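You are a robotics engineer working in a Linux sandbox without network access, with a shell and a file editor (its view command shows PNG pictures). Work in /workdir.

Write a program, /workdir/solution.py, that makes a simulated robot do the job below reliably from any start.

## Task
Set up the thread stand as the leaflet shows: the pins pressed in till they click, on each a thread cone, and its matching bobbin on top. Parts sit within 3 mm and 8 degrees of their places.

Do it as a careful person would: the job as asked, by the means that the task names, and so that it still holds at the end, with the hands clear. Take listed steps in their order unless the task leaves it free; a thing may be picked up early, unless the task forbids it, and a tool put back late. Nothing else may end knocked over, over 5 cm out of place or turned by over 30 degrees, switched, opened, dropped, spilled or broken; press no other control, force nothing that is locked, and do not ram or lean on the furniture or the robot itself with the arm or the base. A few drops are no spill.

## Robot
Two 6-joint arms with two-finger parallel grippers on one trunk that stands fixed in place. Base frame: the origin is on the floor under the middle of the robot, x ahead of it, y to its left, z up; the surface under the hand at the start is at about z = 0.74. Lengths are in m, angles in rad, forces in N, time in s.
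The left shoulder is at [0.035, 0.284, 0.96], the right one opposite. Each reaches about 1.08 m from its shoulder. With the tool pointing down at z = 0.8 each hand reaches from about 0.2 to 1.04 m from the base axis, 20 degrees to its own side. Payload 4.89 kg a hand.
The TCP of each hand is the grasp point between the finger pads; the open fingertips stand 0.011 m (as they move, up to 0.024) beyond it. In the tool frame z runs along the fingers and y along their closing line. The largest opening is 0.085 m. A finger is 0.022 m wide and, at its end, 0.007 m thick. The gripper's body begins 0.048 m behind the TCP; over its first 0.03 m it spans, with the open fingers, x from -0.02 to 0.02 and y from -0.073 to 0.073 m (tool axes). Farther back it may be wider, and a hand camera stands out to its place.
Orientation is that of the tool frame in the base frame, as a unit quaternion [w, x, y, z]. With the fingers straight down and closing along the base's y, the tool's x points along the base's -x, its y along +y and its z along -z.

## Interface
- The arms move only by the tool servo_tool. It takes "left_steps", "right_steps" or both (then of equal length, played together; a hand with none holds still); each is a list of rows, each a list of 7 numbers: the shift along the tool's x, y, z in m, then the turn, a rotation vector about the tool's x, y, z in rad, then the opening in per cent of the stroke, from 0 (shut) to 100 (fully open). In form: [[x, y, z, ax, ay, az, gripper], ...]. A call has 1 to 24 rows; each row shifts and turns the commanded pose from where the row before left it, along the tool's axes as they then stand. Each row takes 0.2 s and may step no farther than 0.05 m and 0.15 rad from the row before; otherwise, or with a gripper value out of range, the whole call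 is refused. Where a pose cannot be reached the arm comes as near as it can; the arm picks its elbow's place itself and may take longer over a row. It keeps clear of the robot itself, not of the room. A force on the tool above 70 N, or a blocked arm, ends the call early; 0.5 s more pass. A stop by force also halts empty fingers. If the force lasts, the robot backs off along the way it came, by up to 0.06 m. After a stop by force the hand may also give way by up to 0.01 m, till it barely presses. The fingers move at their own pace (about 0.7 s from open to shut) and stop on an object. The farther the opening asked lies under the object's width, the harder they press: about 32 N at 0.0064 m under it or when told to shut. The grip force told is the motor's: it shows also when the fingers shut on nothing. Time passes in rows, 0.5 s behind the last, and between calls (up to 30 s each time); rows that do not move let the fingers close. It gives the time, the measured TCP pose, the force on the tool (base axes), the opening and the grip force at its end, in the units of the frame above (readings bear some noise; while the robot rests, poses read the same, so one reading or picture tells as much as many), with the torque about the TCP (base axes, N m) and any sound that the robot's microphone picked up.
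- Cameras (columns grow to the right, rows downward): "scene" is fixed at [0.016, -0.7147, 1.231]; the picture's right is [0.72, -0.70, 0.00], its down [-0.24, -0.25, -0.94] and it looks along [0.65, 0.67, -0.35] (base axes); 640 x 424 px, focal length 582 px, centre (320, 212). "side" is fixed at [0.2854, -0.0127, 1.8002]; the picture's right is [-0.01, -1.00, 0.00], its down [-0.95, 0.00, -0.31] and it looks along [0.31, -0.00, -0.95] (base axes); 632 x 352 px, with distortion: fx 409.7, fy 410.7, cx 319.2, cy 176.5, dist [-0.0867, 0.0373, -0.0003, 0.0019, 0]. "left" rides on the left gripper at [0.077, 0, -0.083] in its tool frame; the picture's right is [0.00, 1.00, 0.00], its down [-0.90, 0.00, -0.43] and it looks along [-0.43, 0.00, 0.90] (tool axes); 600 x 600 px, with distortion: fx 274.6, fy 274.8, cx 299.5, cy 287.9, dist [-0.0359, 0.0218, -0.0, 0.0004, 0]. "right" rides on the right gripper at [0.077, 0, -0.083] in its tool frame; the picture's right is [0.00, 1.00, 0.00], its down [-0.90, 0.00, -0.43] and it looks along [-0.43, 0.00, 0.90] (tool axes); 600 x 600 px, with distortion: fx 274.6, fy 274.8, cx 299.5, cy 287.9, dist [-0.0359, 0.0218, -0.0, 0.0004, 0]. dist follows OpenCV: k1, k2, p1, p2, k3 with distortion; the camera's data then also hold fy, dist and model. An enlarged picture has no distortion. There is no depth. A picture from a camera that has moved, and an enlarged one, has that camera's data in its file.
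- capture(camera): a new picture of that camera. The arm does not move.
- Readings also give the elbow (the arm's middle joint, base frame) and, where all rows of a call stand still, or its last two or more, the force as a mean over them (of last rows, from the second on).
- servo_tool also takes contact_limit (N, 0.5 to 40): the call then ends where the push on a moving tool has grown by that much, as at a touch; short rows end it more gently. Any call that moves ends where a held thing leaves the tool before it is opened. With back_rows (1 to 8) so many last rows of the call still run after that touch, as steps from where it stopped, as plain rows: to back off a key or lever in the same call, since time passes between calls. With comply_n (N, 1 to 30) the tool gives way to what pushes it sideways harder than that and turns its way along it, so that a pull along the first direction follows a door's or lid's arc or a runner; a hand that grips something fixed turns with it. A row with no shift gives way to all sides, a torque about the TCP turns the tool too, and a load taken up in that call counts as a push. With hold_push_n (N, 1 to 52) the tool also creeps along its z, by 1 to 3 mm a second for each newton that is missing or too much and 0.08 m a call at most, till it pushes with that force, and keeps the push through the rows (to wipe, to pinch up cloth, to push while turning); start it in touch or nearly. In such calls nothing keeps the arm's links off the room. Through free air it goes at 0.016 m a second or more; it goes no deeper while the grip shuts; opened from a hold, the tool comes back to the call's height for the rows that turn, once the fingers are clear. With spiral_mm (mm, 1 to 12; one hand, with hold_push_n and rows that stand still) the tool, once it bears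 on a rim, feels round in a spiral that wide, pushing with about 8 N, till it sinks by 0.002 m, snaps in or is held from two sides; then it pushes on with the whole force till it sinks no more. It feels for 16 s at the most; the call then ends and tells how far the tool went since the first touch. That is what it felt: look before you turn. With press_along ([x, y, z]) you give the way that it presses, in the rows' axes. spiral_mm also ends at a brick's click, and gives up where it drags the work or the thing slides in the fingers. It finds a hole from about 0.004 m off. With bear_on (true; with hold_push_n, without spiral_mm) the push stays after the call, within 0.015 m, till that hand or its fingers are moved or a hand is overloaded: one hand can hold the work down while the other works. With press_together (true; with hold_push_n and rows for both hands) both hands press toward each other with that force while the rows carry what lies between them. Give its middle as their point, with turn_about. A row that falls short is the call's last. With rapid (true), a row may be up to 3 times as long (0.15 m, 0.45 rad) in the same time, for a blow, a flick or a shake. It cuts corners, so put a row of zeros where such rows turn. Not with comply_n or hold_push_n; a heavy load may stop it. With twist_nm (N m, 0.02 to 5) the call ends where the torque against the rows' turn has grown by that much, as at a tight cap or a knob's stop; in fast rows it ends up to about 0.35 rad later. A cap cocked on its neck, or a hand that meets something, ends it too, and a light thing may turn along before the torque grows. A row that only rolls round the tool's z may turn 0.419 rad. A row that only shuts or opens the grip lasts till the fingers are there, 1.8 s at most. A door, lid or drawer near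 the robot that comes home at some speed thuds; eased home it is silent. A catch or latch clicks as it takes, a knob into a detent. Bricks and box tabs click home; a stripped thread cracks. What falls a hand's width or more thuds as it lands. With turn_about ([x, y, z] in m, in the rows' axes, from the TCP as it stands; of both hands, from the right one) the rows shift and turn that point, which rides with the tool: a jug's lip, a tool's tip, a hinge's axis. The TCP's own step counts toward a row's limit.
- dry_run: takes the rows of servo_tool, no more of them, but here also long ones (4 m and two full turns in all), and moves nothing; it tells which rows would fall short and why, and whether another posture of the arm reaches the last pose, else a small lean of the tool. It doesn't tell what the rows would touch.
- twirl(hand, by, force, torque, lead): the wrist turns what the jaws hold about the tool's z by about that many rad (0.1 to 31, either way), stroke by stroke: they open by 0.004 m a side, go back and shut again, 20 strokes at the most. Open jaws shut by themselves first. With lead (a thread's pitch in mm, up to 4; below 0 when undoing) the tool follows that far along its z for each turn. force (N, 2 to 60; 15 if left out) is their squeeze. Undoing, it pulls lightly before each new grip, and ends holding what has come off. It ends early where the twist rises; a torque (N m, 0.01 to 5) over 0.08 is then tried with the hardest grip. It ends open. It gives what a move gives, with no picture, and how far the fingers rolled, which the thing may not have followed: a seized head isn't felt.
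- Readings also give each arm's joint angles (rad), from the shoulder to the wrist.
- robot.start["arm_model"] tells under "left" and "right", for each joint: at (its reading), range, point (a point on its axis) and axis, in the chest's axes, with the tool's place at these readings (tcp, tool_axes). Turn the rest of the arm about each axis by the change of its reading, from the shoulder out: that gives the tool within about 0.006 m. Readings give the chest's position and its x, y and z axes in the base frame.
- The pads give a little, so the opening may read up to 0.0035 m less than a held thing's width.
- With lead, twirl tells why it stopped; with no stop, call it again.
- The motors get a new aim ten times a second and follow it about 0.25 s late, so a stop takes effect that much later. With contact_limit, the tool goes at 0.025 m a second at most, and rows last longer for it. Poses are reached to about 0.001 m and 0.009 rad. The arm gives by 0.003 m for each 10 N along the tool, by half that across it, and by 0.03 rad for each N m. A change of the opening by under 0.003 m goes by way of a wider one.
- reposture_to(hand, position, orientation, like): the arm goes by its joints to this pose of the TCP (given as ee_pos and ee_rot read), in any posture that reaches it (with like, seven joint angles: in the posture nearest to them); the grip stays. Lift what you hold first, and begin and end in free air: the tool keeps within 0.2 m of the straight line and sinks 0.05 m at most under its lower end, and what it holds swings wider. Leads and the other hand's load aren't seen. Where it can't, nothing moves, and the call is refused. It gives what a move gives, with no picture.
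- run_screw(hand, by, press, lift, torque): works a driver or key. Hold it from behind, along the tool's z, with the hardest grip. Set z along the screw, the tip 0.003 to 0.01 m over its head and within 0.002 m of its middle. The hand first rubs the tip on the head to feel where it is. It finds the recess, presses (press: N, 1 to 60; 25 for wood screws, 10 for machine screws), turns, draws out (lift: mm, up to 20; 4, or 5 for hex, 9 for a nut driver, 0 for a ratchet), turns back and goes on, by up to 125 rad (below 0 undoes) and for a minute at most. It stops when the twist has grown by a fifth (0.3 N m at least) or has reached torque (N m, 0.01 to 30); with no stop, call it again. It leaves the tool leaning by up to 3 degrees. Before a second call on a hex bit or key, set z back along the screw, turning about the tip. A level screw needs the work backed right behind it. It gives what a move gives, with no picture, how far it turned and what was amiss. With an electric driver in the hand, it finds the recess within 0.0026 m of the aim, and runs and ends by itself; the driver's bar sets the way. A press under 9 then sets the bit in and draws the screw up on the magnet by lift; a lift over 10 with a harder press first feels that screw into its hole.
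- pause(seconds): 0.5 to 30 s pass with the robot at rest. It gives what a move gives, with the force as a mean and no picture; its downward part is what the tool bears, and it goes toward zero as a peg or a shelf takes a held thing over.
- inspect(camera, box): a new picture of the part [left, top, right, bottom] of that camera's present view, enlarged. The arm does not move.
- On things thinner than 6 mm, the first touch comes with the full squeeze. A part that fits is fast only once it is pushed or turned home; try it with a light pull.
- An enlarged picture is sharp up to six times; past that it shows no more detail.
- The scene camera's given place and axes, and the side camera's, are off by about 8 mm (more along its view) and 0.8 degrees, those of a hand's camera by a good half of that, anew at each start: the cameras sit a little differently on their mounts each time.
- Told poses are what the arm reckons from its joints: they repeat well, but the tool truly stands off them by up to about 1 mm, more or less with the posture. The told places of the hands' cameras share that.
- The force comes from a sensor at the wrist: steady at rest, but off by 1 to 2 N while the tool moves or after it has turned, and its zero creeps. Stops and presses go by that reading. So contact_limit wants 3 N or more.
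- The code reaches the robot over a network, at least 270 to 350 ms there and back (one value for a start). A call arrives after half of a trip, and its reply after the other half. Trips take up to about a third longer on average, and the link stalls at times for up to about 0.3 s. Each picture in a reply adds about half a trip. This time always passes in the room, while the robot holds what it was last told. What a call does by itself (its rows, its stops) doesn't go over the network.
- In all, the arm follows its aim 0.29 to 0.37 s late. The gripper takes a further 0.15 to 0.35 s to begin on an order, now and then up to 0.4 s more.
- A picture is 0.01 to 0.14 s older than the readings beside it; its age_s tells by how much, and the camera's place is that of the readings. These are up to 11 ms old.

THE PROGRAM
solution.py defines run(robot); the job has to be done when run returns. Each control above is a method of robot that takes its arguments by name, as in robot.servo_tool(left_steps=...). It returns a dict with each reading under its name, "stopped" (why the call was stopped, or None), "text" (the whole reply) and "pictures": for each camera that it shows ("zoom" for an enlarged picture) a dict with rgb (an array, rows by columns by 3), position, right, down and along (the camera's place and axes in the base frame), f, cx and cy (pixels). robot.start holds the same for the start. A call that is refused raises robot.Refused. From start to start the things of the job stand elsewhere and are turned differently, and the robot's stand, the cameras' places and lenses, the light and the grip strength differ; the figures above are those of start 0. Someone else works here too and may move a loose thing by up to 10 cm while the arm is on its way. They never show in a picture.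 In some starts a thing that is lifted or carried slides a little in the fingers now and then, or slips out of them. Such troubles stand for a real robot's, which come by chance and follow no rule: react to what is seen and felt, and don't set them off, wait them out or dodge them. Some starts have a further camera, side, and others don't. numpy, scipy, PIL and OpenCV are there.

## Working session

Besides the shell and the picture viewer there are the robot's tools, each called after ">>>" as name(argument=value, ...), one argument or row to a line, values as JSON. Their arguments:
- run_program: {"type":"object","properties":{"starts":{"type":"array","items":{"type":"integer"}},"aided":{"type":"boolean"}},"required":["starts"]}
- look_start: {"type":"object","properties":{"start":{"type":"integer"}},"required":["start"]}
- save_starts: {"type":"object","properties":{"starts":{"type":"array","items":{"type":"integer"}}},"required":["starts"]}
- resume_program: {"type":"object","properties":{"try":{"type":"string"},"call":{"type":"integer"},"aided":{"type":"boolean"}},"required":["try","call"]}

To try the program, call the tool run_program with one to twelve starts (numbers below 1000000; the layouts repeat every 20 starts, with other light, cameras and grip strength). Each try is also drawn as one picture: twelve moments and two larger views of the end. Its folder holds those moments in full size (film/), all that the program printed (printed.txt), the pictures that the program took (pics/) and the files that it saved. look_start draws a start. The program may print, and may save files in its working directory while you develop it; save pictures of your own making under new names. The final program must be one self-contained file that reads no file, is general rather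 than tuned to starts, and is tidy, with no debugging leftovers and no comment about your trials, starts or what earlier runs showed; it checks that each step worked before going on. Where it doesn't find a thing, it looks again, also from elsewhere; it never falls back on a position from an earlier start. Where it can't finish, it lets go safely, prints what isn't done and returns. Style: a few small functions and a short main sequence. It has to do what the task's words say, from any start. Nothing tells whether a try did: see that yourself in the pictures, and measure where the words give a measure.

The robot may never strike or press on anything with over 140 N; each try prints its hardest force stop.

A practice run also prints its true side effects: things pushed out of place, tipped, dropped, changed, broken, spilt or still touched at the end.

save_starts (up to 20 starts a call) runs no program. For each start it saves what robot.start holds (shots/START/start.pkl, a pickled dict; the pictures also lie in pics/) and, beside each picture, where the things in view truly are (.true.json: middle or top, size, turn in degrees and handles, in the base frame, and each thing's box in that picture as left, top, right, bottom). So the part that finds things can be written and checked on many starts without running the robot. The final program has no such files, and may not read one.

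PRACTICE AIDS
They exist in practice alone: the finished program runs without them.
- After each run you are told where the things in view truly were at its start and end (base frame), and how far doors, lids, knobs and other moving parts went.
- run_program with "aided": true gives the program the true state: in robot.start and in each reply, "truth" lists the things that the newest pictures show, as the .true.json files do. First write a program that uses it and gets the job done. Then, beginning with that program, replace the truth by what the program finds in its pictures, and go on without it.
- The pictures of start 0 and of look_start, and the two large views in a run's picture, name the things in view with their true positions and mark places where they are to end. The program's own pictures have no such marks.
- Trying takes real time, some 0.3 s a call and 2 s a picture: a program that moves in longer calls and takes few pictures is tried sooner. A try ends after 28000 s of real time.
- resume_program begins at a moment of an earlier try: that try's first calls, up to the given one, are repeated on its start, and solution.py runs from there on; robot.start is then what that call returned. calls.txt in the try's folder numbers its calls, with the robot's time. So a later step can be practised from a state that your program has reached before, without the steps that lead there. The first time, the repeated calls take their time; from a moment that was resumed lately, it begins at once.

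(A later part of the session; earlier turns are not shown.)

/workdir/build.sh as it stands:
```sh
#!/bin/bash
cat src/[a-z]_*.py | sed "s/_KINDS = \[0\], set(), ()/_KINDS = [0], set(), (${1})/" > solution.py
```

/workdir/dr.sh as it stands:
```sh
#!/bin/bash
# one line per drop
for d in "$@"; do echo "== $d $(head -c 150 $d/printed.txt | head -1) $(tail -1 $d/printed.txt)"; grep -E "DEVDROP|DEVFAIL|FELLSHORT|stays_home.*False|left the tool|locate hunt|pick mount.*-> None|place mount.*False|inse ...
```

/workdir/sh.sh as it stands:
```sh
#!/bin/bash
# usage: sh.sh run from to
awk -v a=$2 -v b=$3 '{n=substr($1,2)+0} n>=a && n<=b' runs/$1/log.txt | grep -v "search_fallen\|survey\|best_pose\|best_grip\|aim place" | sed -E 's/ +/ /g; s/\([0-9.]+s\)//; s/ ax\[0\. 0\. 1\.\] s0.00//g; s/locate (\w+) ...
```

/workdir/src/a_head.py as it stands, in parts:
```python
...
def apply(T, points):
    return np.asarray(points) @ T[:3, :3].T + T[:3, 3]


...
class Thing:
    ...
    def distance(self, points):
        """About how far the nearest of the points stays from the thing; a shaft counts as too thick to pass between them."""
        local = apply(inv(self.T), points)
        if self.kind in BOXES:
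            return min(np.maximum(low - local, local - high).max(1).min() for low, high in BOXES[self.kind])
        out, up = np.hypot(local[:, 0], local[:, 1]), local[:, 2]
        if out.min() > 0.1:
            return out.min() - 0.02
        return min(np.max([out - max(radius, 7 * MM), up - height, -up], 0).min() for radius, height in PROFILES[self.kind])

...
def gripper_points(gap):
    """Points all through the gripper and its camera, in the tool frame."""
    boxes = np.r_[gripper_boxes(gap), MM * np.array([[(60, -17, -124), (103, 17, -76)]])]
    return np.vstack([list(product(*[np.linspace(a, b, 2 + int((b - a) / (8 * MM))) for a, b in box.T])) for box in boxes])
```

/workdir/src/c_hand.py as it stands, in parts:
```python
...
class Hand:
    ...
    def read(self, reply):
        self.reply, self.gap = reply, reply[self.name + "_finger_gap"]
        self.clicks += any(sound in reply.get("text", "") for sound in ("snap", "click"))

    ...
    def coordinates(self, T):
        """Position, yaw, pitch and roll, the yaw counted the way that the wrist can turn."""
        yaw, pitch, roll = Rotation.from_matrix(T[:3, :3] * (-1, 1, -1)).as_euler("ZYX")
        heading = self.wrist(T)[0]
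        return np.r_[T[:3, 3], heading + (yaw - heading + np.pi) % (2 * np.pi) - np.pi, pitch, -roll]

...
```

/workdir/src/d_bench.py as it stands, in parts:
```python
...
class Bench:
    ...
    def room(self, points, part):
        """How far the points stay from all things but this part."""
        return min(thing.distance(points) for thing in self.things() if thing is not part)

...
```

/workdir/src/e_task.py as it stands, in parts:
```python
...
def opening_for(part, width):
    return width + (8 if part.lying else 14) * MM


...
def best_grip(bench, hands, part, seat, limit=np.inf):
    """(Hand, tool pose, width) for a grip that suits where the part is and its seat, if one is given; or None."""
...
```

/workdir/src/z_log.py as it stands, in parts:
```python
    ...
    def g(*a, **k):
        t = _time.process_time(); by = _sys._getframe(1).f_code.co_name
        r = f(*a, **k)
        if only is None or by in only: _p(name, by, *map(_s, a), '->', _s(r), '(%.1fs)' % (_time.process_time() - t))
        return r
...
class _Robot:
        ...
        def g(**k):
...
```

```bash
cd /workdir && ./sh.sh 026_start10 100 120 160 | grep -v "view\|stays_home"; timeout 500 python t15.py | grep -c NONE; timeout 500 python t35.py
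```

```text
#101 l 20 [772.8 96. 923.3] F [-3.0, -5.2, 2.2] gap 12.0 0.2 
#102 see_seat -> bobbin/red@[772. 93.3 852.4] ax[ 0.001 -0.002 1. ] s0.88 
#103 l 7 [771.7 21.9 923.3] F [-2.7, -5.6, 2.3] gap 12.0 0.0 
#104 see_seat -> bobbin/orange@[771.4 19.1 854.2] ax[ 0.001 -0.002 1. ] s0.89 
#105 l 2 [771.4 19.7 908.9] F [-2.7, -5.5, 2.6] gap 12.0 0.0 
#106 l 2 cl30 [771.9 20.2 887.6] F [-0.3, 1.0, 13.1] gap 12.0 0.1 
#107 l 3 [771.7 20.2 923.6] F [0.3, 0.1, -0.2] gap 12.0 0.1 
#108 see_seat -> bobbin/orange@[771.6 19.1 851.7] ax[0.001 0. 1. ] s0.87 
#109 l 7 [771.6 -52.3 924.2] F [-0.1, 0.2, -0.2] gap 12.0 0.0 
#110 see_seat -> bobbin/yellow@[772.2 -54.1 852.1] ax[-0. -0. 1.] s0.89 
#111 l 10 [704.4 96.3 923.8] F [-0.1, -0.3, -0.4] gap 12.0 0.1 
#112 see_seat -> bobbin/green@[703.6 94.3 829.9] ax[-0. -0. 1.] s0.86 
#113 l 7 [703.4 21.9 924.2] F [0.0, 0.3, -0.3] gap 12.0 0.0 
#114 see_seat -> bobbin/blue@[703.8 19.4 830.1] ax[0. 0. 1.] s0.89 
#115 l 7 [703.7 -51.7 923.8] F [-0.3, 0.1, -0.1] gap 12.0 0.2 
#116 see_seat -> bobbin/purple@[704.4 -53.8 829.8] ax[-0. 0.001 1. ] s0.87 
0
1 yellow cone yellow False right [ 0.79  0.07  0.77  0.63 -0.06 -0.11] 0.033
12 orange cone orange False right [ 0.83 -0.07  0.77  1.29  0.25  0.09] 0.056
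12 yellow cone yellow False right [ 0.85 -0.15  0.77  0.11 -0.1   0.08] 0.056
4 purple cone purple False left [0.64 0.02 0.78 0.   0.   0.33] 0.056Traceback (most recent call last):
  File "/workdir/t35.py", line 15, in <module>
    part,goal=choose(b,hands,b.seat('cone',col));h,T,w=best_grip(b,hands,part,goal);print(s,col,part.kind,part.colour,bool(goal),h.name,h.coordinates(T),w)
                                                 ^^^^^
TypeError: cannot unpack non-iterable NoneType object
```

```bash
cd /workdir && python - <<'E'
s=open('t35.py').read()
s=s.replace("h,T,w=best_grip(b,hands,part,goal);print(s,col,part.kind,part.colour,bool(goal),h.name,h.coordinates(T),w)","g=best_grip(b,hands,part,goal);print(s,col,bool(goal),g and (g[0].name,g[0].coordinates(g[1]),g[2],round(1000*b.room(apply(g[1],gripper_points(opening_for(p,g[2]))),p),1)))")
open('t35.py','w').write(s)
E
python t35.py; sed -i 's/max(radius, 7 \* MM)/max(radius, 0 * MM)/' src/a_head.py; python t35.py; sed -i 's/max(radius, 0 \* MM)/max(radius, 7 * MM)/' src/a_head.py; grep -n "max(radius" src/a_head.py; ./build.sh "'pin','cone',"
```

```text
1 yellow False ('right', array([ 0.79,  0.07,  0.77,  0.63, -0.06, -0.11]), 0.033, np.float64(8.7))
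12 orange False ('right', array([ 0.83, -0.07,  0.77,  1.29,  0.25,  0.09]), 0.056, np.float64(4.7))
12 yellow False ('right', array([ 0.85, -0.15,  0.77,  0.11, -0.1 ,  0.08]), 0.056, np.float64(6.8))
4 purple False ('left', array([0.64, 0.02, 0.78, 0.  , 0.  , 0.33]), 0.056, np.float64(9.0))
7 blue False None
1 green True ('right', array([ 0.6 ,  0.07,  0.82,  1.05,  0.  , -0.  ]), 0.033, np.float64(7.3))
1 purple True ('left', array([ 0.57, -0.03,  0.82, -1.05,  0.  ,  0.  ]), 0.033, np.float64(9.8))
4 green True ('left', array([ 0.69,  0.05,  0.82, -1.05,  0.  ,  0.  ]), 0.033, np.float64(10.5))
12 green True ('right', array([ 0.65, -0.03,  0.82,  1.05,  0.  , -0.  ]), 0.033, np.float64(6.5))
1 yellow False ('right', array([ 0.79,  0.07,  0.77,  0.63, -0.06, -0.11]), 0.033, np.float64(8.7))
12 orange False ('right', array([ 0.83, -0.07,  0.77,  1.29,  0.25,  0.09]), 0.056, np.float64(4.7))
12 yellow False ('right', array([ 0.85, -0.15,  0.77,  0.11, -0.1 ,  0.08]), 0.056, np.float64(6.8))
4 purple False ('left', array([0.64, 0.02, 0.78, 0.  , 0.  , 0.33]), 0.056, np.float64(10.8))
7 blue False ('right', array([ 0.6 , -0.11,  0.8 ,  0.65, -0.55, -0.37]), 0.033, np.float64(0.7))
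1 green True ('right', array([ 0.6 ,  0.07,  0.82,  1.05,  0.  , -0.  ]), 0.033, np.float64(7.3))
1 purple True ('left', array([ 0.57, -0.03,  0.82,  0.  ,  0.  , -0.  ]), 0.033, np.float64(9.8))
4 green True ('left', array([ 0.69,  0.05,  0.82, -1.05,  0.  ,  0.  ]), 0.033, np.float64(10.5))
12 green True ('right', array([ 0.65, -0.03,  0.82,  1.05,  0.  , -0.  ]), 0.033, np.float64(6.5))
160:        return min(np.max([out - max(radius, 7 * MM), up - height, -up], 0).min() for radius, height in PROFILES[self.kind])
```

>>> run_program(
  starts=[6,9,11,16,17,4],
)

```text
start 6: the program ran to its end; ended at 3808 s after 824 calls; force stops 0; side effects: none; picture: runs/027_start6/film.png
truly, at the start (base frame, m): red thread cone middle [0.762, 0.064, 0.771], turned 4.0 degrees; large red bobbin middle [0.463, -0.31, 0.749], turned 108.0 degrees; orange thread cone middle [0.715, 0.28, 0.771], turned 52.0 degrees; large orange bobbin middle [0.504, -0.137, 0.749], turned -117.0 degrees; yellow thread cone middle [0.791, 0.0, 0.771], turned 72.0 degrees; large yellow bobbin middle [0.749, -0.099, 0.749], turned 70.0 degrees; green thread cone middle [0.463, 0.174, 0.771], turned 91.0 degrees; large green bobbin middle [0.785, -0.247, 0.749], turned -89.0 degrees; blue thread cone middle [0.579, 0.342, 0.771], turned -20.0 degrees; large blue bobbin middle [0.451, 0.048, 0.749], turned -16.0 degrees; purple thread cone middle [0.743, 0.174, 0.771], turned -164.0 degrees; large purple bobbin middle [0.526, -0.032, 0.749], turned -167.0 degrees; spool pin middle [0.688, -0.167, 0.798], turned -90.0 degrees; spool pin middle [0.688, -0.215, 0.798], turned -90.0 degrees; spool pin middle [0.688, -0.263, 0.798], turned -90.0 degrees; spool pin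 middle [0.736, -0.167, 0.798], turned -90.0 degrees
truly, at the end (base frame, m): red thread cone middle [0.67, 0.093, 0.824], turned -59.0 degrees; large red bobbin middle [0.463, -0.31, 0.749], turned 108.0 degrees; orange thread cone middle [0.67, 0.019, 0.824], turned -104.0 degrees; large orange bobbin middle [0.504, -0.137, 0.749], turned -116.0 degrees; yellow thread cone middle [0.68, -0.064, 0.815], turned 56.0 degrees; large yellow bobbin middle [0.752, -0.091, 0.749], turned 69.0 degrees; green thread cone middle [0.617, 0.078, 0.79], turned -146.0 degrees; large green bobbin middle [0.785, -0.247, 0.749], turned -89.0 degrees; blue thread cone middle [0.629, 0.038, 0.802], turned -40.0 degrees; large blue bobbin middle [0.451, 0.048, 0.749], turned -16.0 degrees; purple thread cone middle [0.6, -0.055, 0.802], turned -8.0 degrees; large purple bobbin middle [0.509, -0.024, 0.749], turned 176.0 degrees; spool pin middle [0.669, 0.02, 0.824], turned -11.0 degrees; spool pin middle [0.641, -0.199, 0.796], turned -111.0 degrees; spool pin middle [0.6, 0.094, 0.803], turned -19.0 degrees; spool pin middle [0.669, 0.094, 0.824], turned -90.0 degrees
DEVFAIL pin yellow DEV CAP
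DEVFAIL cone yellow DEV CAP
DEVFAIL cone green the green cone lies where the fingers cannot get at it
DEVFAIL cone blue the blue cone lies where the fingers cannot get at it
Stopped: DEV END.
Not done: red bobbin, orange bobbin, yellow bobbin, green bobbin, blue bobbin, purple bobbin
t [824, 3807.7] cpu 2190

start 9: the program ran to its end; ended at 3504 s after 739 calls; force stops 0; side effects: none; picture: runs/027_start9/film.png
truly, at the start (base frame, m): red thread cone middle [0.516, 0.284, 0.771], turned 150.0 degrees; large red bobbin middle [0.559, -0.31, 0.749], turned 177.0 degrees; orange thread cone middle [0.461, 0.016, 0.771], turned 88.0 degrees; large orange bobbin middle [0.459, 0.082, 0.749], turned -47.0 degrees; yellow thread cone middle [0.785, 0.295, 0.771], turned -66.0 degrees; large yellow bobbin middle [0.562, -0.245, 0.749], turned -89.0 degrees; green thread cone middle [0.615, 0.133, 0.771], turned 65.0 degrees; large green bobbin middle [0.715, -0.403, 0.749], turned 135.0 degrees; blue thread cone middle [0.786, 0.173, 0.771], turned 6.0 degrees; large blue bobbin middle [0.441, -0.114, 0.748], turned -156.0 degrees; purple thread cone middle [0.663, 0.325, 0.771], turned -165.0 degrees; large purple bobbin middle [0.516, -0.362, 0.749], turned 141.0 degrees; spool pin middle [0.688, -0.217, 0.798], turned -90.0 degrees; spool pin middle [0.688, -0.265, 0.798], turned -90.0 degrees; spool pin middle [0.688, -0.313, 0.798], turned -90.0 degrees; spool pin middle [0.736, -0.217, 0.798], turned -90.0 degrees
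truly, at the end (base frame, m): red thread cone middle [0.672, 0.046, 0.824], turned 50.0 degrees; large red bobbin middle [0.559, -0.31, 0.749], turned 177.0 degrees; orange thread cone middle [0.673, -0.03, 0.824], turned 75.0 degrees; large orange bobbin middle [0.459, 0.082, 0.749], turned -47.0 degrees; yellow thread cone middle [0.672, -0.104, 0.825], turned -116.0 degrees; large yellow bobbin middle [0.562, -0.245, 0.749], turned -90.0 degrees; green thread cone middle [0.614, 0.132, 0.771], turned 68.0 degrees; large green bobbin middle [0.715, -0.403, 0.749], turned 135.0 degrees; blue thread cone middle [0.603, -0.031, 0.802], turned -7.0 degrees; large blue bobbin middle [0.441, -0.114, 0.748], turned -156.0 degrees; purple thread cone middle [0.595, 0.04, 0.782], turned 155.0 degrees; large purple bobbin middle [0.516, -0.362, 0.749], turned 141.0 degrees; spool pin middle [0.604, -0.031, 0.802], turned -34.0 degrees; spool pin middle [0.675, -0.278, 0.798], turned -54.0 degrees; spool pin middle [0.673, -0.104, 0.825], turned 146.0 degrees; spool pin middle [0.672, 0.045, 0.824], turned -105.0 degrees
DEVFAIL pin green DEV CAP
DEVFAIL cone green DEV CAP
DEVFAIL cone purple no purple cone was found
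Stopped: DEV END.
Not done: red bobbin, orange bobbin, yellow bobbin, green bobbin, blue bobbin, purple bobbin
t [739, 3504.3] cpu 2055

start 11: the program ran to its end; ended at 3010 s after 745 calls; force stops 0; side effects: none; picture: runs/027_start11/film.png
truly, at the start (base frame, m): red thread cone middle [0.487, 0.305, 0.771], turned -161.0 degrees; large red bobbin middle [0.734, -0.374, 0.749], turned -50.0 degrees; orange thread cone middle [0.628, 0.2, 0.771], turned -95.0 degrees; large orange bobbin middle [0.456, 0.095, 0.749], turned -23.0 degrees; yellow thread cone middle [0.48, 0.212, 0.771], turned 69.0 degrees; large yellow bobbin middle [0.618, -0.369, 0.749], turned -167.0 degrees; green thread cone middle [0.646, 0.123, 0.771], turned 177.0 degrees; large green bobbin middle [0.485, -0.175, 0.749], turned 46.0 degrees; blue thread cone middle [0.774, 0.298, 0.771], turned 92.0 degrees; large blue bobbin middle [0.53, 0.11, 0.749], turned 35.0 degrees; purple thread cone middle [0.475, -0.001, 0.771], turned -121.0 degrees; large purple bobbin middle [0.541, -0.114, 0.749], turned -8.0 degrees; spool pin middle [0.688, -0.217, 0.798], turned -90.0 degrees; spool pin middle [0.688, -0.265, 0.798], turned -90.0 degrees; spool pin middle [0.688, -0.313, 0.798], turned -90.0 degrees; spool pin middle [0.736, -0.217, 0.798], turned -90.0 degrees
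truly, at the end (base frame, m): red thread cone middle [0.67, 0.044, 0.824], turned -53.0 degrees; large red bobbin middle [0.734, -0.374, 0.749], turned -50.0 degrees; orange thread cone middle [0.67, -0.029, 0.824], turned 97.0 degrees; large orange bobbin middle [0.456, 0.095, 0.749], turned -23.0 degrees; yellow thread cone middle [0.48, 0.227, 0.771], turned 68.0 degrees; large yellow bobbin middle [0.618, -0.369, 0.749], turned -167.0 degrees; green thread cone middle [0.602, 0.044, 0.802], turned -82.0 degrees; large green bobbin middle [0.485, -0.175, 0.749], turned 46.0 degrees; blue thread cone middle [0.602, -0.03, 0.802], turned 56.0 degrees; large blue bobbin middle [0.53, 0.11, 0.749], turned 35.0 degrees; purple thread cone middle [0.603, -0.104, 0.802], turned 137.0 degrees; large purple bobbin middle [0.541, -0.114, 0.749], turned -8.0 degrees; spool pin middle [0.67, 0.044, 0.824], turned -58.0 degrees; spool pin middle [0.67, -0.03, 0.824], turned -104.0 degrees; spool pin middle [0.602, 0.043, 0.802], turned -84.0 degrees; spool pin middle [0.602, -0.031, 0.802], turned -62.0 degrees
DEVFAIL pin yellow DEV CAP
DEVFAIL cone yellow DEV CAP
Stopped: DEV END.
Not done: red bobbin, orange bobbin, yellow bobbin, green bobbin, blue bobbin, purple bobbin
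t [745, 3010.1] cpu 1516

start 16: the program ran to its end; ended at 2821 s after 761 calls; force stops 0; side effects: none; picture: runs/027_start16/film.png
truly, at the start (base frame, m): red thread cone middle [0.44, -0.07, 0.77], turned 78.0 degrees; large red bobbin middle [0.792, -0.342, 0.749], turned -2.0 degrees; orange thread cone middle [0.76, -0.132, 0.771], turned 26.0 degrees; large orange bobbin middle [0.626, -0.374, 0.749], turned 10.0 degrees; yellow thread cone middle [0.789, 0.227, 0.771], turned 15.0 degrees; large yellow bobbin middle [0.491, -0.181, 0.749], turned 1.0 degrees; green thread cone middle [0.531, 0.295, 0.771], turned 12.0 degrees; large green bobbin middle [0.478, -0.234, 0.749], turned 130.0 degrees; blue thread cone middle [0.473, 0.098, 0.771], turned 61.0 degrees; large blue bobbin middle [0.551, -0.301, 0.749], turned -177.0 degrees; purple thread cone middle [0.794, 0.146, 0.771], turned -85.0 degrees; large purple bobbin middle [0.489, -0.323, 0.749], turned -118.0 degrees; spool pin middle [0.688, -0.217, 0.798], turned -90.0 degrees; spool pin middle [0.688, -0.265, 0.798], turned -90.0 degrees; spool pin middle [0.688, -0.313, 0.798], turned -90.0 degrees; spool pin middle [0.736, -0.217, 0.798], turned -90.0 degrees
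truly, at the end (base frame, m): red thread cone middle [0.642, 0.022, 0.824], turned -38.0 degrees; large red bobbin middle [0.792, -0.342, 0.749], turned -2.0 degrees; orange thread cone middle [0.638, -0.053, 0.824], turned -175.0 degrees; large orange bobbin middle [0.626, -0.374, 0.749], turned 10.0 degrees; yellow thread cone middle [0.654, -0.134, 0.815], turned -1.0 degrees; large yellow bobbin middle [0.491, -0.181, 0.749], turned 1.0 degrees; green thread cone middle [0.574, 0.025, 0.802], turned 15.0 degrees; large green bobbin middle [0.478, -0.234, 0.749], turned 130.0 degrees; blue thread cone middle [0.558, -0.013, 0.793], turned -112.0 degrees; large blue bobbin middle [0.551, -0.301, 0.749], turned -177.0 degrees; purple thread cone middle [0.565, -0.123, 0.802], turned -114.0 degrees; large purple bobbin middle [0.489, -0.323, 0.749], turned -118.0 degrees; spool pin middle [0.573, 0.025, 0.802], turned -85.0 degrees; spool pin middle [0.637, -0.053, 0.824], turned -88.0 degrees; spool pin middle [0.569, -0.05, 0.803], turned -76.0 degrees; spool pin middle [0.641, 0.021, 0.824], turned -93.0 degrees
DEVFAIL pin yellow DEV CAP
DEVFAIL cone yellow DEV CAP
DEVFAIL cone blue DEV CAP
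Stopped: DEV END.
Not done: red bobbin, orange bobbin, yellow bobbin, green bobbin, blue bobbin, purple bobbin
t [761, 2820.8] cpu 1369

start 17: the program ran to its end; ended at 3144 s after 764 calls; force stops 0; side effects: none; picture: runs/027_start17/film.png
truly, at the start (base frame, m): red thread cone middle [0.855, 0.374, 0.771], turned 62.0 degrees; large red bobbin middle [0.559, -0.061, 0.749], turned -26.0 degrees; orange thread cone middle [0.555, 0.077, 0.771], turned -177.0 degrees; large orange bobbin middle [0.552, -0.115, 0.749], turned 29.0 degrees; yellow thread cone middle [0.724, 0.393, 0.771], turned -64.0 degrees; large yellow bobbin middle [0.546, -0.005, 0.749], turned 38.0 degrees; green thread cone middle [0.605, 0.292, 0.771], turned 138.0 degrees; large green bobbin middle [0.63, -0.154, 0.749], turned 33.0 degrees; blue thread cone middle [0.577, 0.138, 0.771], turned 93.0 degrees; large blue bobbin middle [0.544, -0.204, 0.749], turned 30.0 degrees; purple thread cone middle [0.801, 0.072, 0.771], turned -131.0 degrees; large purple bobbin middle [0.685, -0.312, 0.748], turned -161.0 degrees; spool pin middle [0.738, -0.117, 0.798], turned -90.0 degrees; spool pin middle [0.738, -0.165, 0.798], turned -90.0 degrees; spool pin middle [0.738, -0.213, 0.798], turned -90.0 degrees; spool pin middle [0.786, -0.117, 0.798], turned -90.0 degrees
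truly, at the end (base frame, m): red thread cone middle [0.859, 0.366, 0.771], turned 80.0 degrees; large red bobbin middle [0.553, -0.062, 0.749], turned -21.0 degrees; orange thread cone middle [0.721, 0.07, 0.824], turned -7.0 degrees; large orange bobbin middle [0.552, -0.115, 0.749], turned 29.0 degrees; yellow thread cone middle [0.721, -0.004, 0.825], turned -98.0 degrees; large yellow bobbin middle [0.545, -0.005, 0.749], turned 37.0 degrees; green thread cone middle [0.652, 0.143, 0.802], turned -172.0 degrees; large green bobbin middle [0.63, -0.154, 0.749], turned 33.0 degrees; blue thread cone middle [0.53, 0.348, 0.76], turned 4.0 degrees; large blue bobbin middle [0.544, -0.204, 0.749], turned 30.0 degrees; purple thread cone middle [0.656, -0.043, 0.793], turned -59.0 degrees; large purple bobbin middle [0.685, -0.312, 0.748], turned -161.0 degrees; spool pin middle [0.751, -0.104, 0.798], turned -77.0 degrees; spool pin middle [0.721, 0.07, 0.824], turned -90.0 degrees; spool pin middle [0.653, 0.144, 0.803], turned -116.0 degrees; spool pin middle [0.576, -0.013, 0.749], turned 165.0 degrees
DEVFAIL pin red DEV CAP
DEVFAIL pin blue the white pin lies where the fingers cannot get at it
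DEVFAIL pin purple the white pin lies where the fingers cannot get at it
DEVFAIL cone red DEV CAP
DEVFAIL cone blue DEV CAP
DEVFAIL cone purple DEV CAP
Stopped: DEV END.
Not done: red bobbin, orange bobbin, yellow bobbin, green bobbin, blue bobbin, purple bobbin
t [764, 3143.3] cpu 1494

start 4: the program ran to its end; ended at 2111 s after 507 calls; force stops 0; side effects: none; picture: runs/027_start4/film.png
truly, at the start (base frame, m): red thread cone middle [0.617, 0.252, 0.771], turned -86.0 degrees; large red bobbin middle [0.549, -0.073, 0.749], turned 147.0 degrees; orange thread cone middle [0.723, 0.189, 0.771], turned 23.0 degrees; large orange bobbin middle [0.886, -0.023, 0.749], turned 13.0 degrees; yellow thread cone middle [0.56, 0.328, 0.771], turned 160.0 degrees; large yellow bobbin middle [0.605, -0.136, 0.749], turned 2.0 degrees; green thread cone middle [0.873, 0.263, 0.771], turned -85.0 degrees; large green bobbin middle [0.648, -0.239, 0.749], turned 100.0 degrees; blue thread cone middle [0.839, 0.349, 0.771], turned 132.0 degrees; large blue bobbin middle [0.637, -0.001, 0.749], turned 29.0 degrees; purple thread cone middle [0.57, 0.014, 0.771], turned -85.0 degrees; large purple bobbin middle [0.625, 0.127, 0.749], turned 174.0 degrees; spool pin middle [0.788, -0.167, 0.798], turned -90.0 degrees; spool pin middle [0.788, -0.215, 0.798], turned -90.0 degrees; spool pin middle [0.788, -0.263, 0.798], turned -90.0 degrees; spool pin middle [0.836, -0.167, 0.798], turned -90.0 degrees
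truly, at the end (base frame, m): red thread cone middle [0.771, 0.095, 0.824], turned 55.0 degrees; large red bobbin middle [0.549, -0.073, 0.749], turned 147.0 degrees; orange thread cone middle [0.77, 0.021, 0.824], turned -83.0 degrees; large orange bobbin middle [0.886, -0.023, 0.749], turned 13.0 degrees; yellow thread cone middle [0.771, -0.054, 0.824], turned 127.0 degrees; large yellow bobbin middle [0.605, -0.136, 0.749], turned 2.0 degrees; green thread cone middle [0.717, 0.11, 0.789], turned -162.0 degrees; large green bobbin middle [0.648, -0.239, 0.749], turned 100.0 degrees; blue thread cone middle [0.839, 0.349, 0.771], turned 132.0 degrees; large blue bobbin middle [0.637, -0.002, 0.749], turned 31.0 degrees; purple thread cone middle [0.57, 0.014, 0.771], turned -85.0 degrees; large purple bobbin middle [0.625, 0.127, 0.749], turned 174.0 degrees; spool pin middle [0.703, 0.02, 0.802], turned 48.0 degrees; spool pin middle [0.771, 0.02, 0.824], turned -104.0 degrees; spool pin middle [0.701, 0.094, 0.803], turned -76.0 degrees; spool pin middle [0.77, 0.094, 0.825], turned -134.0 degrees
DEVFAIL pin purple DEV CAP
CRASH te, (row, column), np.c_[dy * dy - dx * dx, -2 * dx * dy, 0 * dx] / max(len(dx), view.enough * len(shown)))
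    ~~~~~~~~~^^^^^^^^^^^^^^^^^^^^^^^^^^^^^^^^^^^^^^^^^^^^^^^^^^^^^^^^^^^^^^^^^^^^^^^^^^^^^^^^^^^^^^^^^^^^^^^^^^^^^^^^^^^^^^^^^^
IndexError: index 347 is out of bounds for axis 1 with size 347

t [507, 2110.1] cpu 1090
```

```bash
cd /workdir; W=330 ./dr.sh runs/027_* | sed 's/place mount [a-z]* //g; s/place place [a-z]* //g'
```

```text
== runs/027_start11 DEVFAIL pin yellow DEV CAP t [745, 3010.1] cpu 1516

#46 DROP at row 15 of 17;
#77 DROP at row 11 of 15;#78 heard: thud;#98 set_clear;
#121 DROP at row 9 of 15;#122 heard: thud;#133 pick None ;#139 pick None ;#145 pick None ;#183 pick None ;#217 pick None ;#225 pick None ;#226 DEVFAIL pin yellow DEV CAP;
#233 DROP at row 3 of 20;#234 heard: thud;#272 set_clear;
#297 DROP at row 5 of 17;#298 heard: thud;#316 heard: thud;#317 LEFT;#319 set_clear;#321 pick None ;#337 set_clear;
#362 DROP at row 14 of 17;#384 set_clear;
#410 DROP at row 13 of 15;#433 set_clear;
#457 DROP at row 9 of 18;#458 LEFT;#478 aim place left cone yellow -> None ;#482 aim place left cone yellow -> None ;#486 aim place left cone yellow -> None ;#490 aim place left cone yellow -> None ;#494 aim place left cone yellow -> None ;#498 aim place left cone yellow -> None ;#502 aim place left cone yellow -> None ;#521 aim
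#572 DROP at row 9 of 13;#592 pick None ;#604 set_clear;#613 heard: thud | stopped in row 18 (left hand): the held thing left the tool; the commanded pose is now the ;#632 set_clear;
#656 DROP at row 8 of 18;#657 heard: thud;
#688 DROP at row 4 of 13;#689 heard: thud;#712 set_clear;#721 heard: thud | stopped in row 9 (left hand): the held thing left the tool; the commanded pose is now the m;

== runs/027_start16 DEVFAIL pin yellow DEV CAP t [761, 2820.8] cpu 1369

#46 DROP at row 5 of 17;#47 heard: thud;
#107 DROP at row 4 of 16;#108 heard: thud;
#140 DROP at row 11 of 15;#162 insert place right T[ 678. -105.3 865.4][ 0.002 -0.004 0.001] -> False ;#164 aim place right pin yellow -> None ;#166 aim place right pin yellow -> None ;#168 aim place right pin yellow -> None ;#170 aim place right pin yellow -> None ;#172 aim place right pin yellow -> None ;#174 aim place right p
#312 DROP at row 11 of 17;#313 heard: thud;#320 pick None ;#349 set_clear;
#375 DROP at row 5 of 15;#376 heard: thud;#399 set_clear;
#423 DROP at row 5 of 12;#424 heard: thud;#452 set_clear;
#477 DROP at row 16 of 18;#478 heard: thud;#494 aim place left cone yellow -> None ;#498 aim place left cone yellow -> None ;#502 aim place left cone yellow -> None ;#510 aim place left cone yellow -> None ;#514 aim place left cone yellow -> None ;#518 aim place left cone yellow -> None ;#526 aim place left cone yellow -> None ;
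#588 DROP at row 7 of 15;#589 heard: thud;
#620 DROP at row 10 of 13;#642 insert place right T[567.5 -50.7 827.6][ 0.451 0.002 -0.001] -> False ;#647 insert place right T[568. -51.1 827.6][0.451 0.001 0.006] -> False ;#652 insert place right T[567.5 -51.3 827.6][0.451 0.002 0.007] -> False ;#657 insert place right T[565.8 -52.2 827.6][0.452 0.01 0.006] -> False ;#662 ins
#735 DROP at row 3 of 17;#736 heard: thud;

== runs/027_start17 DEVFAIL pin red DEV CAP t [764, 3143.3] cpu 1494

#46 DROP at row 4 of 20;#47 heard: thud;#59 pick None ;#67 pick None ;#75 pick None ;#83 pick None ;#91 pick None ;#99 pick None ;#107 pick None ;#115 pick None ;#123 pick None ;#131 pick None ;#139 pick None ;#147 pick None ;#151 DEVFAIL pin red DEV CAP;
#158 DROP at row 13 of 15;
#191 DROP at row 2 of 15;
#224 DROP at row 9 of 20;#225 heard: thud;#246 set_clear;
#273 DROP at row 9 of 18;#274 heard: thud;#283 DEVFAIL pin blue the white pin lies where the fingers cannot get at it;#287 drag_clear;#287 DEVFAIL pin purple the white pin lies where the fingers cannot get at it;
#295 DROP at row 2 of 15;#316 aim place left cone red -> None ;#320 aim place left cone red -> None ;#324 aim place left cone red -> None ;#328 aim place left cone red -> None ;#332 aim place left cone red -> None ;#336 aim place left cone red -> None ;#340 aim place left cone red -> None ;#359 aim place left cone red -> None ;#
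#410 DROP at row 11 of 16;#411 heard: thud;#434 set_clear;
#458 DROP at row 8 of 19;#459 heard: thud;
#490 DROP at row 8 of 13;#512 set_clear;
#536 DROP at row 3 of 11;#537 heard: thud;#559 set_clear;#571 aim place left cone blue -> None ;#575 aim place left cone blue -> None ;#579 aim place left cone blue -> None ;#583 aim place left cone blue -> None ;#587 aim place left cone blue -> None ;#591 aim place left cone blue -> None ;#595 aim place left cone blue -> None ;
#654 DROP at row 20 of 23;#655 heard: thud;#675 aim place left cone purple -> None ;#679 aim place left cone purple -> None ;#683 aim place left cone purple -> None ;#687 aim place left cone purple -> None ;#691 aim place left cone purple -> None ;#695 aim place left cone purple -> None ;#699 aim place left cone purple -> None ;

== runs/027_start4 DEVFAIL pin purple DEV CAP t [507, 2110.1] cpu 1090

#46 DROP at row 12 of 18;#47 heard: thud;#68 set_clear;
#91 DROP at row 13 of 16;#92 heard: thud;
#120 DROP at row 4 of 15;
#153 DROP at row 2 of 20;
#204 DROP at row 10 of 17;#205 heard: thud;#217 pick None ;#225 pick None ;#233 pick None ;#241 pick None ;#249 pick None ;#257 pick None ;#265 pick None ;#273 pick None ;#281 pick None ;#289 pick None ;#297 pick None ;#305 pick None ;#309 DEVFAIL pin purple DEV CAP;
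#317 DROP at row 7 of 14;#318 heard: thud;#332 drag_clear;#350 set_clear;
#374 DROP at row 6 of 13;#375 heard: thud;#404 set_clear;#416 aim place left cone orange -> None ;#418 aim place left cone orange -> None ;#420 aim place left cone orange -> None ;#422 aim place left cone orange -> None ;#424 aim place left cone orange -> None ;#426 aim place left cone orange -> None ;#428 aim place left cone or
#461 DROP at row 9 of 20;#462 heard: thud;
#493 DROP at row 11 of 14;

== runs/027_start6 DEVFAIL pin yellow DEV CAP t [824, 3807.7] cpu 2190

#47 DROP at row 4 of 17;#78 pick None ;#81 pick None ;#87 pick None ;#101 pick None ;#104 pick None ;#117 pick None ;#119 pick None ;#126 pick None ;#133 pick None ;#155 pick None ;
#166 DROP at row 4 of 16;#167 heard: thud;#178 pick None ;#184 pick None ;#190 pick None ;#196 pick None ;#212 insert place right T[666.9 18.9 835.4][ 0.522 -0.5 -0. ] -> False ;#217 insert place right T[669.1 20.6 835.4][ 0.524 -0.442 -0.004] -> False ;#222 insert place right T[669.6 21.1 834.5][ 0.535 -0.443 -0.005] -> False ;
#243 DROP at row 2 of 15;#255 pick None ;#265 pick None ;#271 pick None ;#277 pick None ;#287 pick None ;#293 pick None ;#299 pick None ;#305 pick None ;#311 pick None ;#325 pick None ;#331 pick None ;#337 pick None ;#343 pick None ;#348 DEVFAIL pin yellow DEV CAP;
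#355 DROP at row 8 of 20;#356 heard: thud;
#393 DROP at row 10 of 18;#394 heard: thud;#428 drag_clear;
#439 DROP at row 8 of 15;#440 heard: thud;#459 pick None ;#469 pick None ;#480 pick None ;#485 pick None ;#502 set_clear;
#528 DROP at row 7 of 11;#550 set_clear;
#575 DROP at row 3 of 15;#576 heard: thud;#605 set_clear;#625 pick None ;
#636 DROP at row 11 of 13;#637 heard: thud;#653 aim place left cone yellow -> None ;#657 aim place left cone yellow -> None ;#661 aim place left cone yellow -> None ;#665 aim place left cone yellow -> None ;#669 aim place left cone yellow -> None ;#673 aim place left cone yellow -> None ;#677 aim place left cone yellow -> None ;
#747 DROP at row 10 of 13;#757 DEVFAIL cone green the green cone lies where the fingers cannot get at it;
#764 DROP at row 13 of 17;#774 DEVFAIL cone blue the blue cone lies where the fingers cannot get at it;
#781 DROP at row 11 of 15;#804 set_clear;

== runs/027_start9 DEVFAIL pin green DEV CAP t [739, 3504.3] cpu 2055

#46 DROP at row 12 of 17;#47 heard: thud;#69 set_clear;
#92 DROP at row 2 of 16;#104 pick None ;#118 pick None ;#124 pick None ;#130 pick None ;#136 pick None ;
#189 DROP at row 6 of 16;#190 heard: thud;#213 insert place right T[ 663.8 -106.5 826.6][ 0.256 -0.531 0.006] -> False ;#225 pick None ;#248 pick None ;#254 pick None ;#260 pick None ;#266 pick None ;#272 pick None ;#282 pick None ;#288 pick None ;#298 pick None ;#308 pick None ;#320 pick None ;#330 pick None ;#333 DEVFAIL pin g
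#371 DROP at row 5 of 17;#372 heard: thud;#394 set_clear;
#420 DROP at row 4 of 16;#421 heard: thud;#442 set_clear;
#466 DROP at row 4 of 14;#467 heard: thud;
#498 DROP at row 10 of 19;#499 heard: thud;
#530 DROP at row 4 of 11;#531 heard: thud;#551 aim place left cone green -> None ;#555 aim place left cone green -> None ;#559 aim place left cone green -> None ;#563 aim place left cone green -> None ;#567 aim place left cone green -> None ;#571 aim place left cone green -> None ;#575 aim place left cone green -> None ;#594 aim
#645 DROP at row 4 of 15;#646 heard: thud;
#677 DROP at row 12 of 19;#692 drag_clear;#738 DEVFAIL cone purple no purple cone was found;
```

```bash
cd /workdir; ./sh.sh 027_start17 46 68 150 | grep -v "^#[0-9]* [lr] [0-9]* \[" ; echo ----; ./sh.sh 027_start4 204 226 150 | grep -v "^#[0-9]* [lr] [0-9]* \["; echo ----;  ./sh.sh 027_start11 121 146 150; echo; tail -32 runs/027_start4/log.txt | grep -A1 "File" | grep -v "^--" | cut -c1-150 | tail -14
```

```text
#46 pick -> right 
#46 DEVDROP at row 4 of 20
#52 view 20 right see_seat T[731.2 -37.3 990.2][-0.206 -0.25 -0.005]
#52 see_seat -> pin/white@[719.1 142.7 772.6] ax[ 0.002 -0.001 1. ] s0.18 
#52 sits place right pin/white@[720.5 145.3 775. ] -> False 
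#52 place place right pin red -> False 
#56 view 22 right hunt T[ 781.1 -107.3 972.6][-0.003 0.005 -0.001]
#56 note pin/white@[ 745.4 -113.8 740.3] ax[-0.12 0.045 0.992] s0.79
#56 choose -> (pin/white@[ 745.4 -113.8 740.3] ax[-0.12 0.045 0.992] s0.79 pin/white@[720.5 145.3 775. ]) 
#59 view 23 left pick T[ 734.6 -110. 926.5][-0.784 -0.117 0.052]
#59 pick -> pin/white@[ 745.9 -115.7 740.4] ax[-0.115 0.053 0.992] s0.41 
#59 pick -> None 
#64 view 25 right hunt T[ 781.3 -113.4 973.1][-0.002 0.002 -0. ]
#64 note pin/white@[ 743.3 -112.5 759.9] ax[-0.125 0.023 0.992] s0.71
#64 choose -> (pin/white@[ 743.3 -112.5 759.9] ax[-0.125 0.023 0.992] s0.71 pin/white@[720.5 145.3 775. ]) 
#67 view 26 left pick T[ 732.7 -110. 924.4][-0.525 -0.118 0.044]
#67 pick -> pin/white@[ 739.3 -112.3 759.6] ax[-0.124 0.022 0.992] s0.44 
#67 pick -> None 
----
#204 pick -> right 
#204 DEVDROP at row 10 of 17
#210 view 55 right see_seat T[702. -56.2 956.2][ 0.269 0.003 -0.002]
#210 see_seat -> pin/white@[699.8 -56.2 752.8] ax[0.002 0.002 1. ] s0.21 
#210 sits place right pin/white@[702.7 -55.7 753. ] -> False 
#210 place place right pin purple -> False 
#214 view 57 right hunt T[655. 18.9 929.8][-0.001 -0.002 0.003]
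#214 note pin/white@[660.9 -39.8 757.2] ax[-0.628 0.777 0.034] s0.95
#214 choose -> (pin/white@[660.9 -39.8 757.2] ax[-0.628 0.777 0.034] s0.95 pin/white@[702.7 -55.7 753. ]) 
#217 view 58 right pick T[601.4 36.8 922.5][2.665 0.975 0.48 ]
#217 pick -> pin/white@[660.9 -39.8 757.2] ax[-0.628 0.777 0.034] s0.00 
#217 pick -> None 
#222 view 60 right hunt T[658.3 15. 929.4][-0. -0.003 -0.007]
#222 note pin/white@[660.9 -39.7 757.2] ax[-0.628 0.778 0.03 ] s0.97
#222 choose -> (pin/white@[660.9 -39.7 757.2] ax[-0.628 0.778 0.03 ] s0.97 pin/white@[702.7 -55.7 753. ]) 
#225 view 61 right pick T[601.1 36.4 922.2][2.663 0.98 0.475]
#225 pick -> pin/white@[660.9 -39.7 757.2] ax[-0.628 0.778 0.03 ] s0.00 
#225 pick -> None 
----
#121 r 1 [ 736. -265.7 839.3] F [-0.2, 0.2, -0.6] gap 5.9 30.3 
#121 pick -> right 
#121 DEVDROP at row 9 of 15
#122 r 13 [ 671.1 -104.4 934.4] F [0.6, 0.9, -0.7] gap 10.7 0.1 heard: thud
#123 r 4 [ 671.1 -104.7 934.5] F [0.6, 1.1, -0.2] gap 0.0 25.8 
#124 r 1 [ 671.1 -104.7 934.5] F [0.7, 1.0, -0.3] gap 0.0 25.5 
#125 r 1 [ 671.1 -104.7 934.5] F [0.8, 0.9, -0.3] gap 20.0 0.1 
#126 r 2 [ 671.1 -104.7 934.5] F [0.7, 1.0, -0.1] gap 20.0 0.1 
#127 view 36 right see_seat T[ 672.4 -105.1 935.2][0.524 0.002 0.002]
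#127 see_seat -> pin/white@[ 673.6 -100.7 776.5] ax[ 0.002 -0.007 1. ] s0.44 
#127 sits place right pin/white@[ 672. -105.3 775. ] -> False 
#127 place place right pin yellow -> False 
#128 r 10 [ 710.8 -104.7 1019.5] F [1.5, 1.9, -1.3] gap 20.0 0.1 
#130 r 6 [ 711.9 -102.6 992. ] F [1.7, 2.3, -0.6] gap 20.0 0.1 
#131 view 38 right hunt T[ 713.3 -103. 992.5][-0.002 -0.001 -0. ]
#131 note pin/white@[ 676.4 -103.1 768.6] ax[-0.133 0.014 0.991] s0.75
#131 choose -> (pin/white@[ 676.4 -103.1 768.6] ax[-0.133 0.014 0.991] s0.75 pin/white@[ 672. -105.3 775. ]) 
#132 r 8 [ 662.8 -101.5 925.1] F [2.1, 1.8, -0.5] gap 20.0 0.0 
#133 view 39 right pick T[ 664.2 -101.9 925.8][ 0.005 -0.13 -0.015]
#133 pick -> pin/white@[ 681.9 -102.4 769.4] ax[-0.148 0.005 0.989] s0.47 
#133 pick -> None 
#134 r 8 [ 702.6 -101.4 1019.2] F [1.5, 2.1, -1.2] gap 20.0 0.1 
#136 r 7 [ 713.7 -102.9 971.3] F [1.3, 2.4, -0.9] gap 20.0 0.0 
#137 view 41 right hunt T[ 715.2 -103.2 972. ][-0.005 -0. -0.002]
#137 note pin/white@[ 674.3 -102.5 784.7] ax[-0.146 -0.006 0.989] s0.68
#137 choose -> (pin/white@[ 674.3 -102.5 784.7] ax[-0.146 -0.006 0.989] s0.68 pin/white@[ 672. -105.3 775. ]) 
#138 r 8 [ 659.7 -102.8 925.8] F [1.5, 1.6, -0.6] gap 20.0 0.2 
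#139 view 42 right pick T[ 661.1 -103. 926.2][ 0.263 -0.143 -0.033]
#139 pick -> pin/white@[ 674.7 -102.5 784.8] ax[-0.144 0.017 0.989] s0.47 
#139 pick -> None 
#140 r 8 [ 699.4 -103. 1019.1] F [1.4, 2.4, -1.1] gap 20.0 0.0 
#142 r 7 [ 713.7 -102.7 972. ] F [1.7, 2.4, -0.6] gap 20.0 0.1 
#143 view 44 right hunt T[ 715.1 -103.1 972.9][ 0.003 -0.001 0.002]
#143 note pin/white@[ 679.4 -102.1 741.6] ax[-0.124 -0.004 0.992] s0.73
#143 choose -> (pin/white@[ 679.4 -102.1 741.6] ax[-0.124 -0.004 0.992] s0.73 pin/white@[ 672. -105.3 775. ]) 
#144 r 10 [ 667. -101.5 924.4] F [0.9, 1.3, -1.0] gap 20.0 0.1 
#145 view 45 right pick T[ 668.2 -101.7 925.1][ 0.526 -0.106 -0.056]
#145 pick -> pin/white@[686.5 -98.1 742.8] ax[-0.148 0.018 0.989] s0.51 
#145 pick -> None 
#146 r 10 [ 705.9 -101.6 1019.2] F [1.7, 2.7, -1.7] gap 20.0 0.1 

  File "solution.py", line 1055, in g
    r = f(*a, **k)
  File "solution.py", line 875, in pick
    part = locate(view, part, 12 * MM, 6 * MM, 0.25 if part.lying else min(8 * MM / part.length, 0.25))
  File "solution.py", line 1055, in g
    r = f(*a, **k)
  File "solution.py", line 412, in locate
    rough = ranked(scan(view, replace(guess, T=T), sideways, normal) for T in starts)
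  File "solution.py", line 421, in ranked
    return sorted(things, key=lambda thing: -thing.score)
  File "solution.py", line 412, in <genexpr>
    rough = ranked(scan(view, replace(guess, T=T), sideways, normal) for T in starts)
  File "solution.py", line 347, in scan
    np.add.at(template, (row, column), np.c_[dy * dy - dx * dx, -2 * dx * dy, 0 * dx] / max(len(dx), view.enough * len(shown)))
```

```bash
cd /workdir && ./sh.sh 027_start16 140 176 170 | grep -v "view"
```

```text
#140 r 1 [ 735.6 -265.5 839. ] F [0.1, 0.1, 0.3] gap 6.0 22.8 
#140 pick -> right 
#140 DEVDROP at row 11 of 15
#141 r 15 [ 670.8 -104.7 907. ] F [0.3, -1.3, 0.3] gap 10.8 0.0 
#142 r 4 [ 670.7 -104.7 907.1] F [0.1, -0.3, 0.8] gap 0.0 15.5 
#143 r 1 [ 670.7 -104.7 907.1] F [0.0, -0.4, 0.6] gap 0.0 14.8 
#144 r 1 [ 670.6 -104.5 906.5] F [-0.8, -0.4, 0.2] gap 19.9 0.1 
#145 r 2 [ 670.8 -104.7 923.4] F [-0.1, -1.3, -1.0] gap 19.9 0.1 
#146 see_seat -> pin/white@[ 671.3 -101.6 777.5] ax[ 0.001 -0.002 1. ] s0.49 
#146 sits place right pin/white@[ 670.2 -104.8 775. ] -> False 
#146 place place right pin yellow -> False 
#147 r 10 [ 710. -104.7 1020.3] F [-0.4, -1.6, -1.5] gap 19.9 0.0 
#149 r 8 [ 727.5 -161.1 929.5] F [-0.9, -1.6, -0.7] gap 19.9 0.0 
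#150 note pin/white@[ 685.4 -196.9 716.9] ax[0.001 0.811 0.585] s0.66
#150 choose -> (pin/white@[ 687.1 -314. 749. ] ax[-0. 0. 1.] s0.88 pin/white@[ 670.2 -104.8 775. ]) 
#151 r 9 [ 688.5 -313.7 923.5] F [-0.3, -1.3, -0.3] gap 19.9 0.2 
#152 pick -> pin/white@[ 687. -313.8 749. ] ax[0.001 0. 1. ] s0.94 
#153 r 6 [ 687.4 -313.5 886.7] F [-0.5, -1.6, -0.7] gap 19.9 0.0 
#154 pick -> pin/white@[ 686.9 -313.8 749.1] ax[0.001 0.001 1. ] s0.93 
#155 r 2 [ 688.5 -313.1 886.9] F [-0.5, -1.6, -0.4] gap 19.9 0.1 
#156 r 3 cl4 [ 688.1 -312.5 839.4] F [0.0, -0.1, 0.2] gap 19.9 0.1 
#157 r 1 [ 688.1 -312.5 839.4] F [0.3, 0.0, 0.0] gap 6.0 23.8 
#157 pick -> right 
#158 r 16 [ 671.7 -104. 907.6] F [-0.4, 0.1, 0.1] gap 6.0 22.9 
#159 see_load -> pin/white@[ 670.2 -104.2 817.2] ax[ 0.003 -0. 1. ] s0.94 
#159 see_load -> pin/white@[ 670.3 -104.3 816.8] ax[0.007 0. 1. ] s0.94 
#159 aim -> hole/dark@[ 677.4 -105.2 787. ] ax[ 0. -0. 1.] s0.65 
#160 r 2 [ 680.7 -105.5 890.1] F [1.9, -1.7, 16.2] gap 6.0 23.6 
#161 r 1 cl4 [ 679.8 -106.6 888.8] F [1.3, -1.7, 1.0] gap 6.0 23.1 stopped in row 1 (right hand): TOUCH
#162 r 1 [ 679.1 -106.1 888.5] F [2.2, -2.9, 0.2] gap 6.0 23.6 
#162 insert place right T[ 678. -105.3 865.4][ 0.002 -0.004 0.001] -> False 
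#163 r 12 [ 677. -103.4 907.2] F [0.4, -2.1, -0.5] gap 5.6 23.8 heard: snap
#164 see_load -> pin/white@[ 673.7 -103.8 806.9] ax[ 0.015 -0.006 1. ] s0.60 
#164 see_load -> pin/white@[ 679.3 -102.8 803.6] ax[-0.178 -0.043 0.983] s0.68 
#165 r 11 [ 695.6 -101. 922.8] F [2.8, 0.6, 5.7] gap 6.0 23.2 
#166 see_load -> pin/white@[ 679.9 -104.4 809.3] ax[-0.006 -0.005 1. ] s0.47 
#166 see_load -> pin/white@[ 669.9 -105.8 811.8] ax[ 0.045 -0.008 0.999] s0.57 
#167 r 2 [ 693.1 -101.1 919.1] F [3.2, 0.8, 6.3] gap 6.0 23.2 
#168 see_load -> pin/white@[ 675.8 -105.5 807.2] ax[ 0.002 -0.002 1. ] s0.46 
#168 see_load -> pin/white@[ 665.1 -107.1 811.6] ax[0.09 0.006 0.996] s0.59 
#169 r 2 [ 694.3 -100.7 919. ] F [2.7, -0.2, 5.8] gap 6.0 23.2 
#170 see_load -> pin/white@[ 677.1 -104.8 808. ] ax[ 0.001 -0.001 1. ] s0.45 
#170 see_load -> pin/white@[ 666.2 -106.7 810.9] ax[0.097 0.011 0.995] s0.58 
#171 r 2 [ 694.2 -101.6 918.7] F [3.0, -0.2, 5.3] gap 6.0 23.5 
#172 see_load -> pin/white@[ 677.3 -105.9 806.2] ax[-0.003 -0.001 1. ] s0.44 
#172 see_load -> pin/white@[ 666.1 -107.8 810.5] ax[0.096 0.012 0.995] s0.61 
#173 r 2 [ 694.1 -101.3 918.8] F [3.1, 0.2, 2.4] gap 6.0 23.0 
#174 see_load -> pin/white@[ 677.6 -105.6 806.5] ax[-0.005 0.001 1. ] s0.43 
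#174 see_load -> pin/white@[ 667.7 -107. 811. ] ax[0.064 0.004 0.998] s0.55 
#174 place place right pin yellow -> False 
#175 r 15 [ 701.7 -314. 884.5] F [-1.3, -0.2, -0.3] gap 6.0 23.3 
#176 r 2 cl4 [ 701.9 -313.3 809.5] F [-0.1, 1.0, -0.3] gap 6.0 23.7 
```

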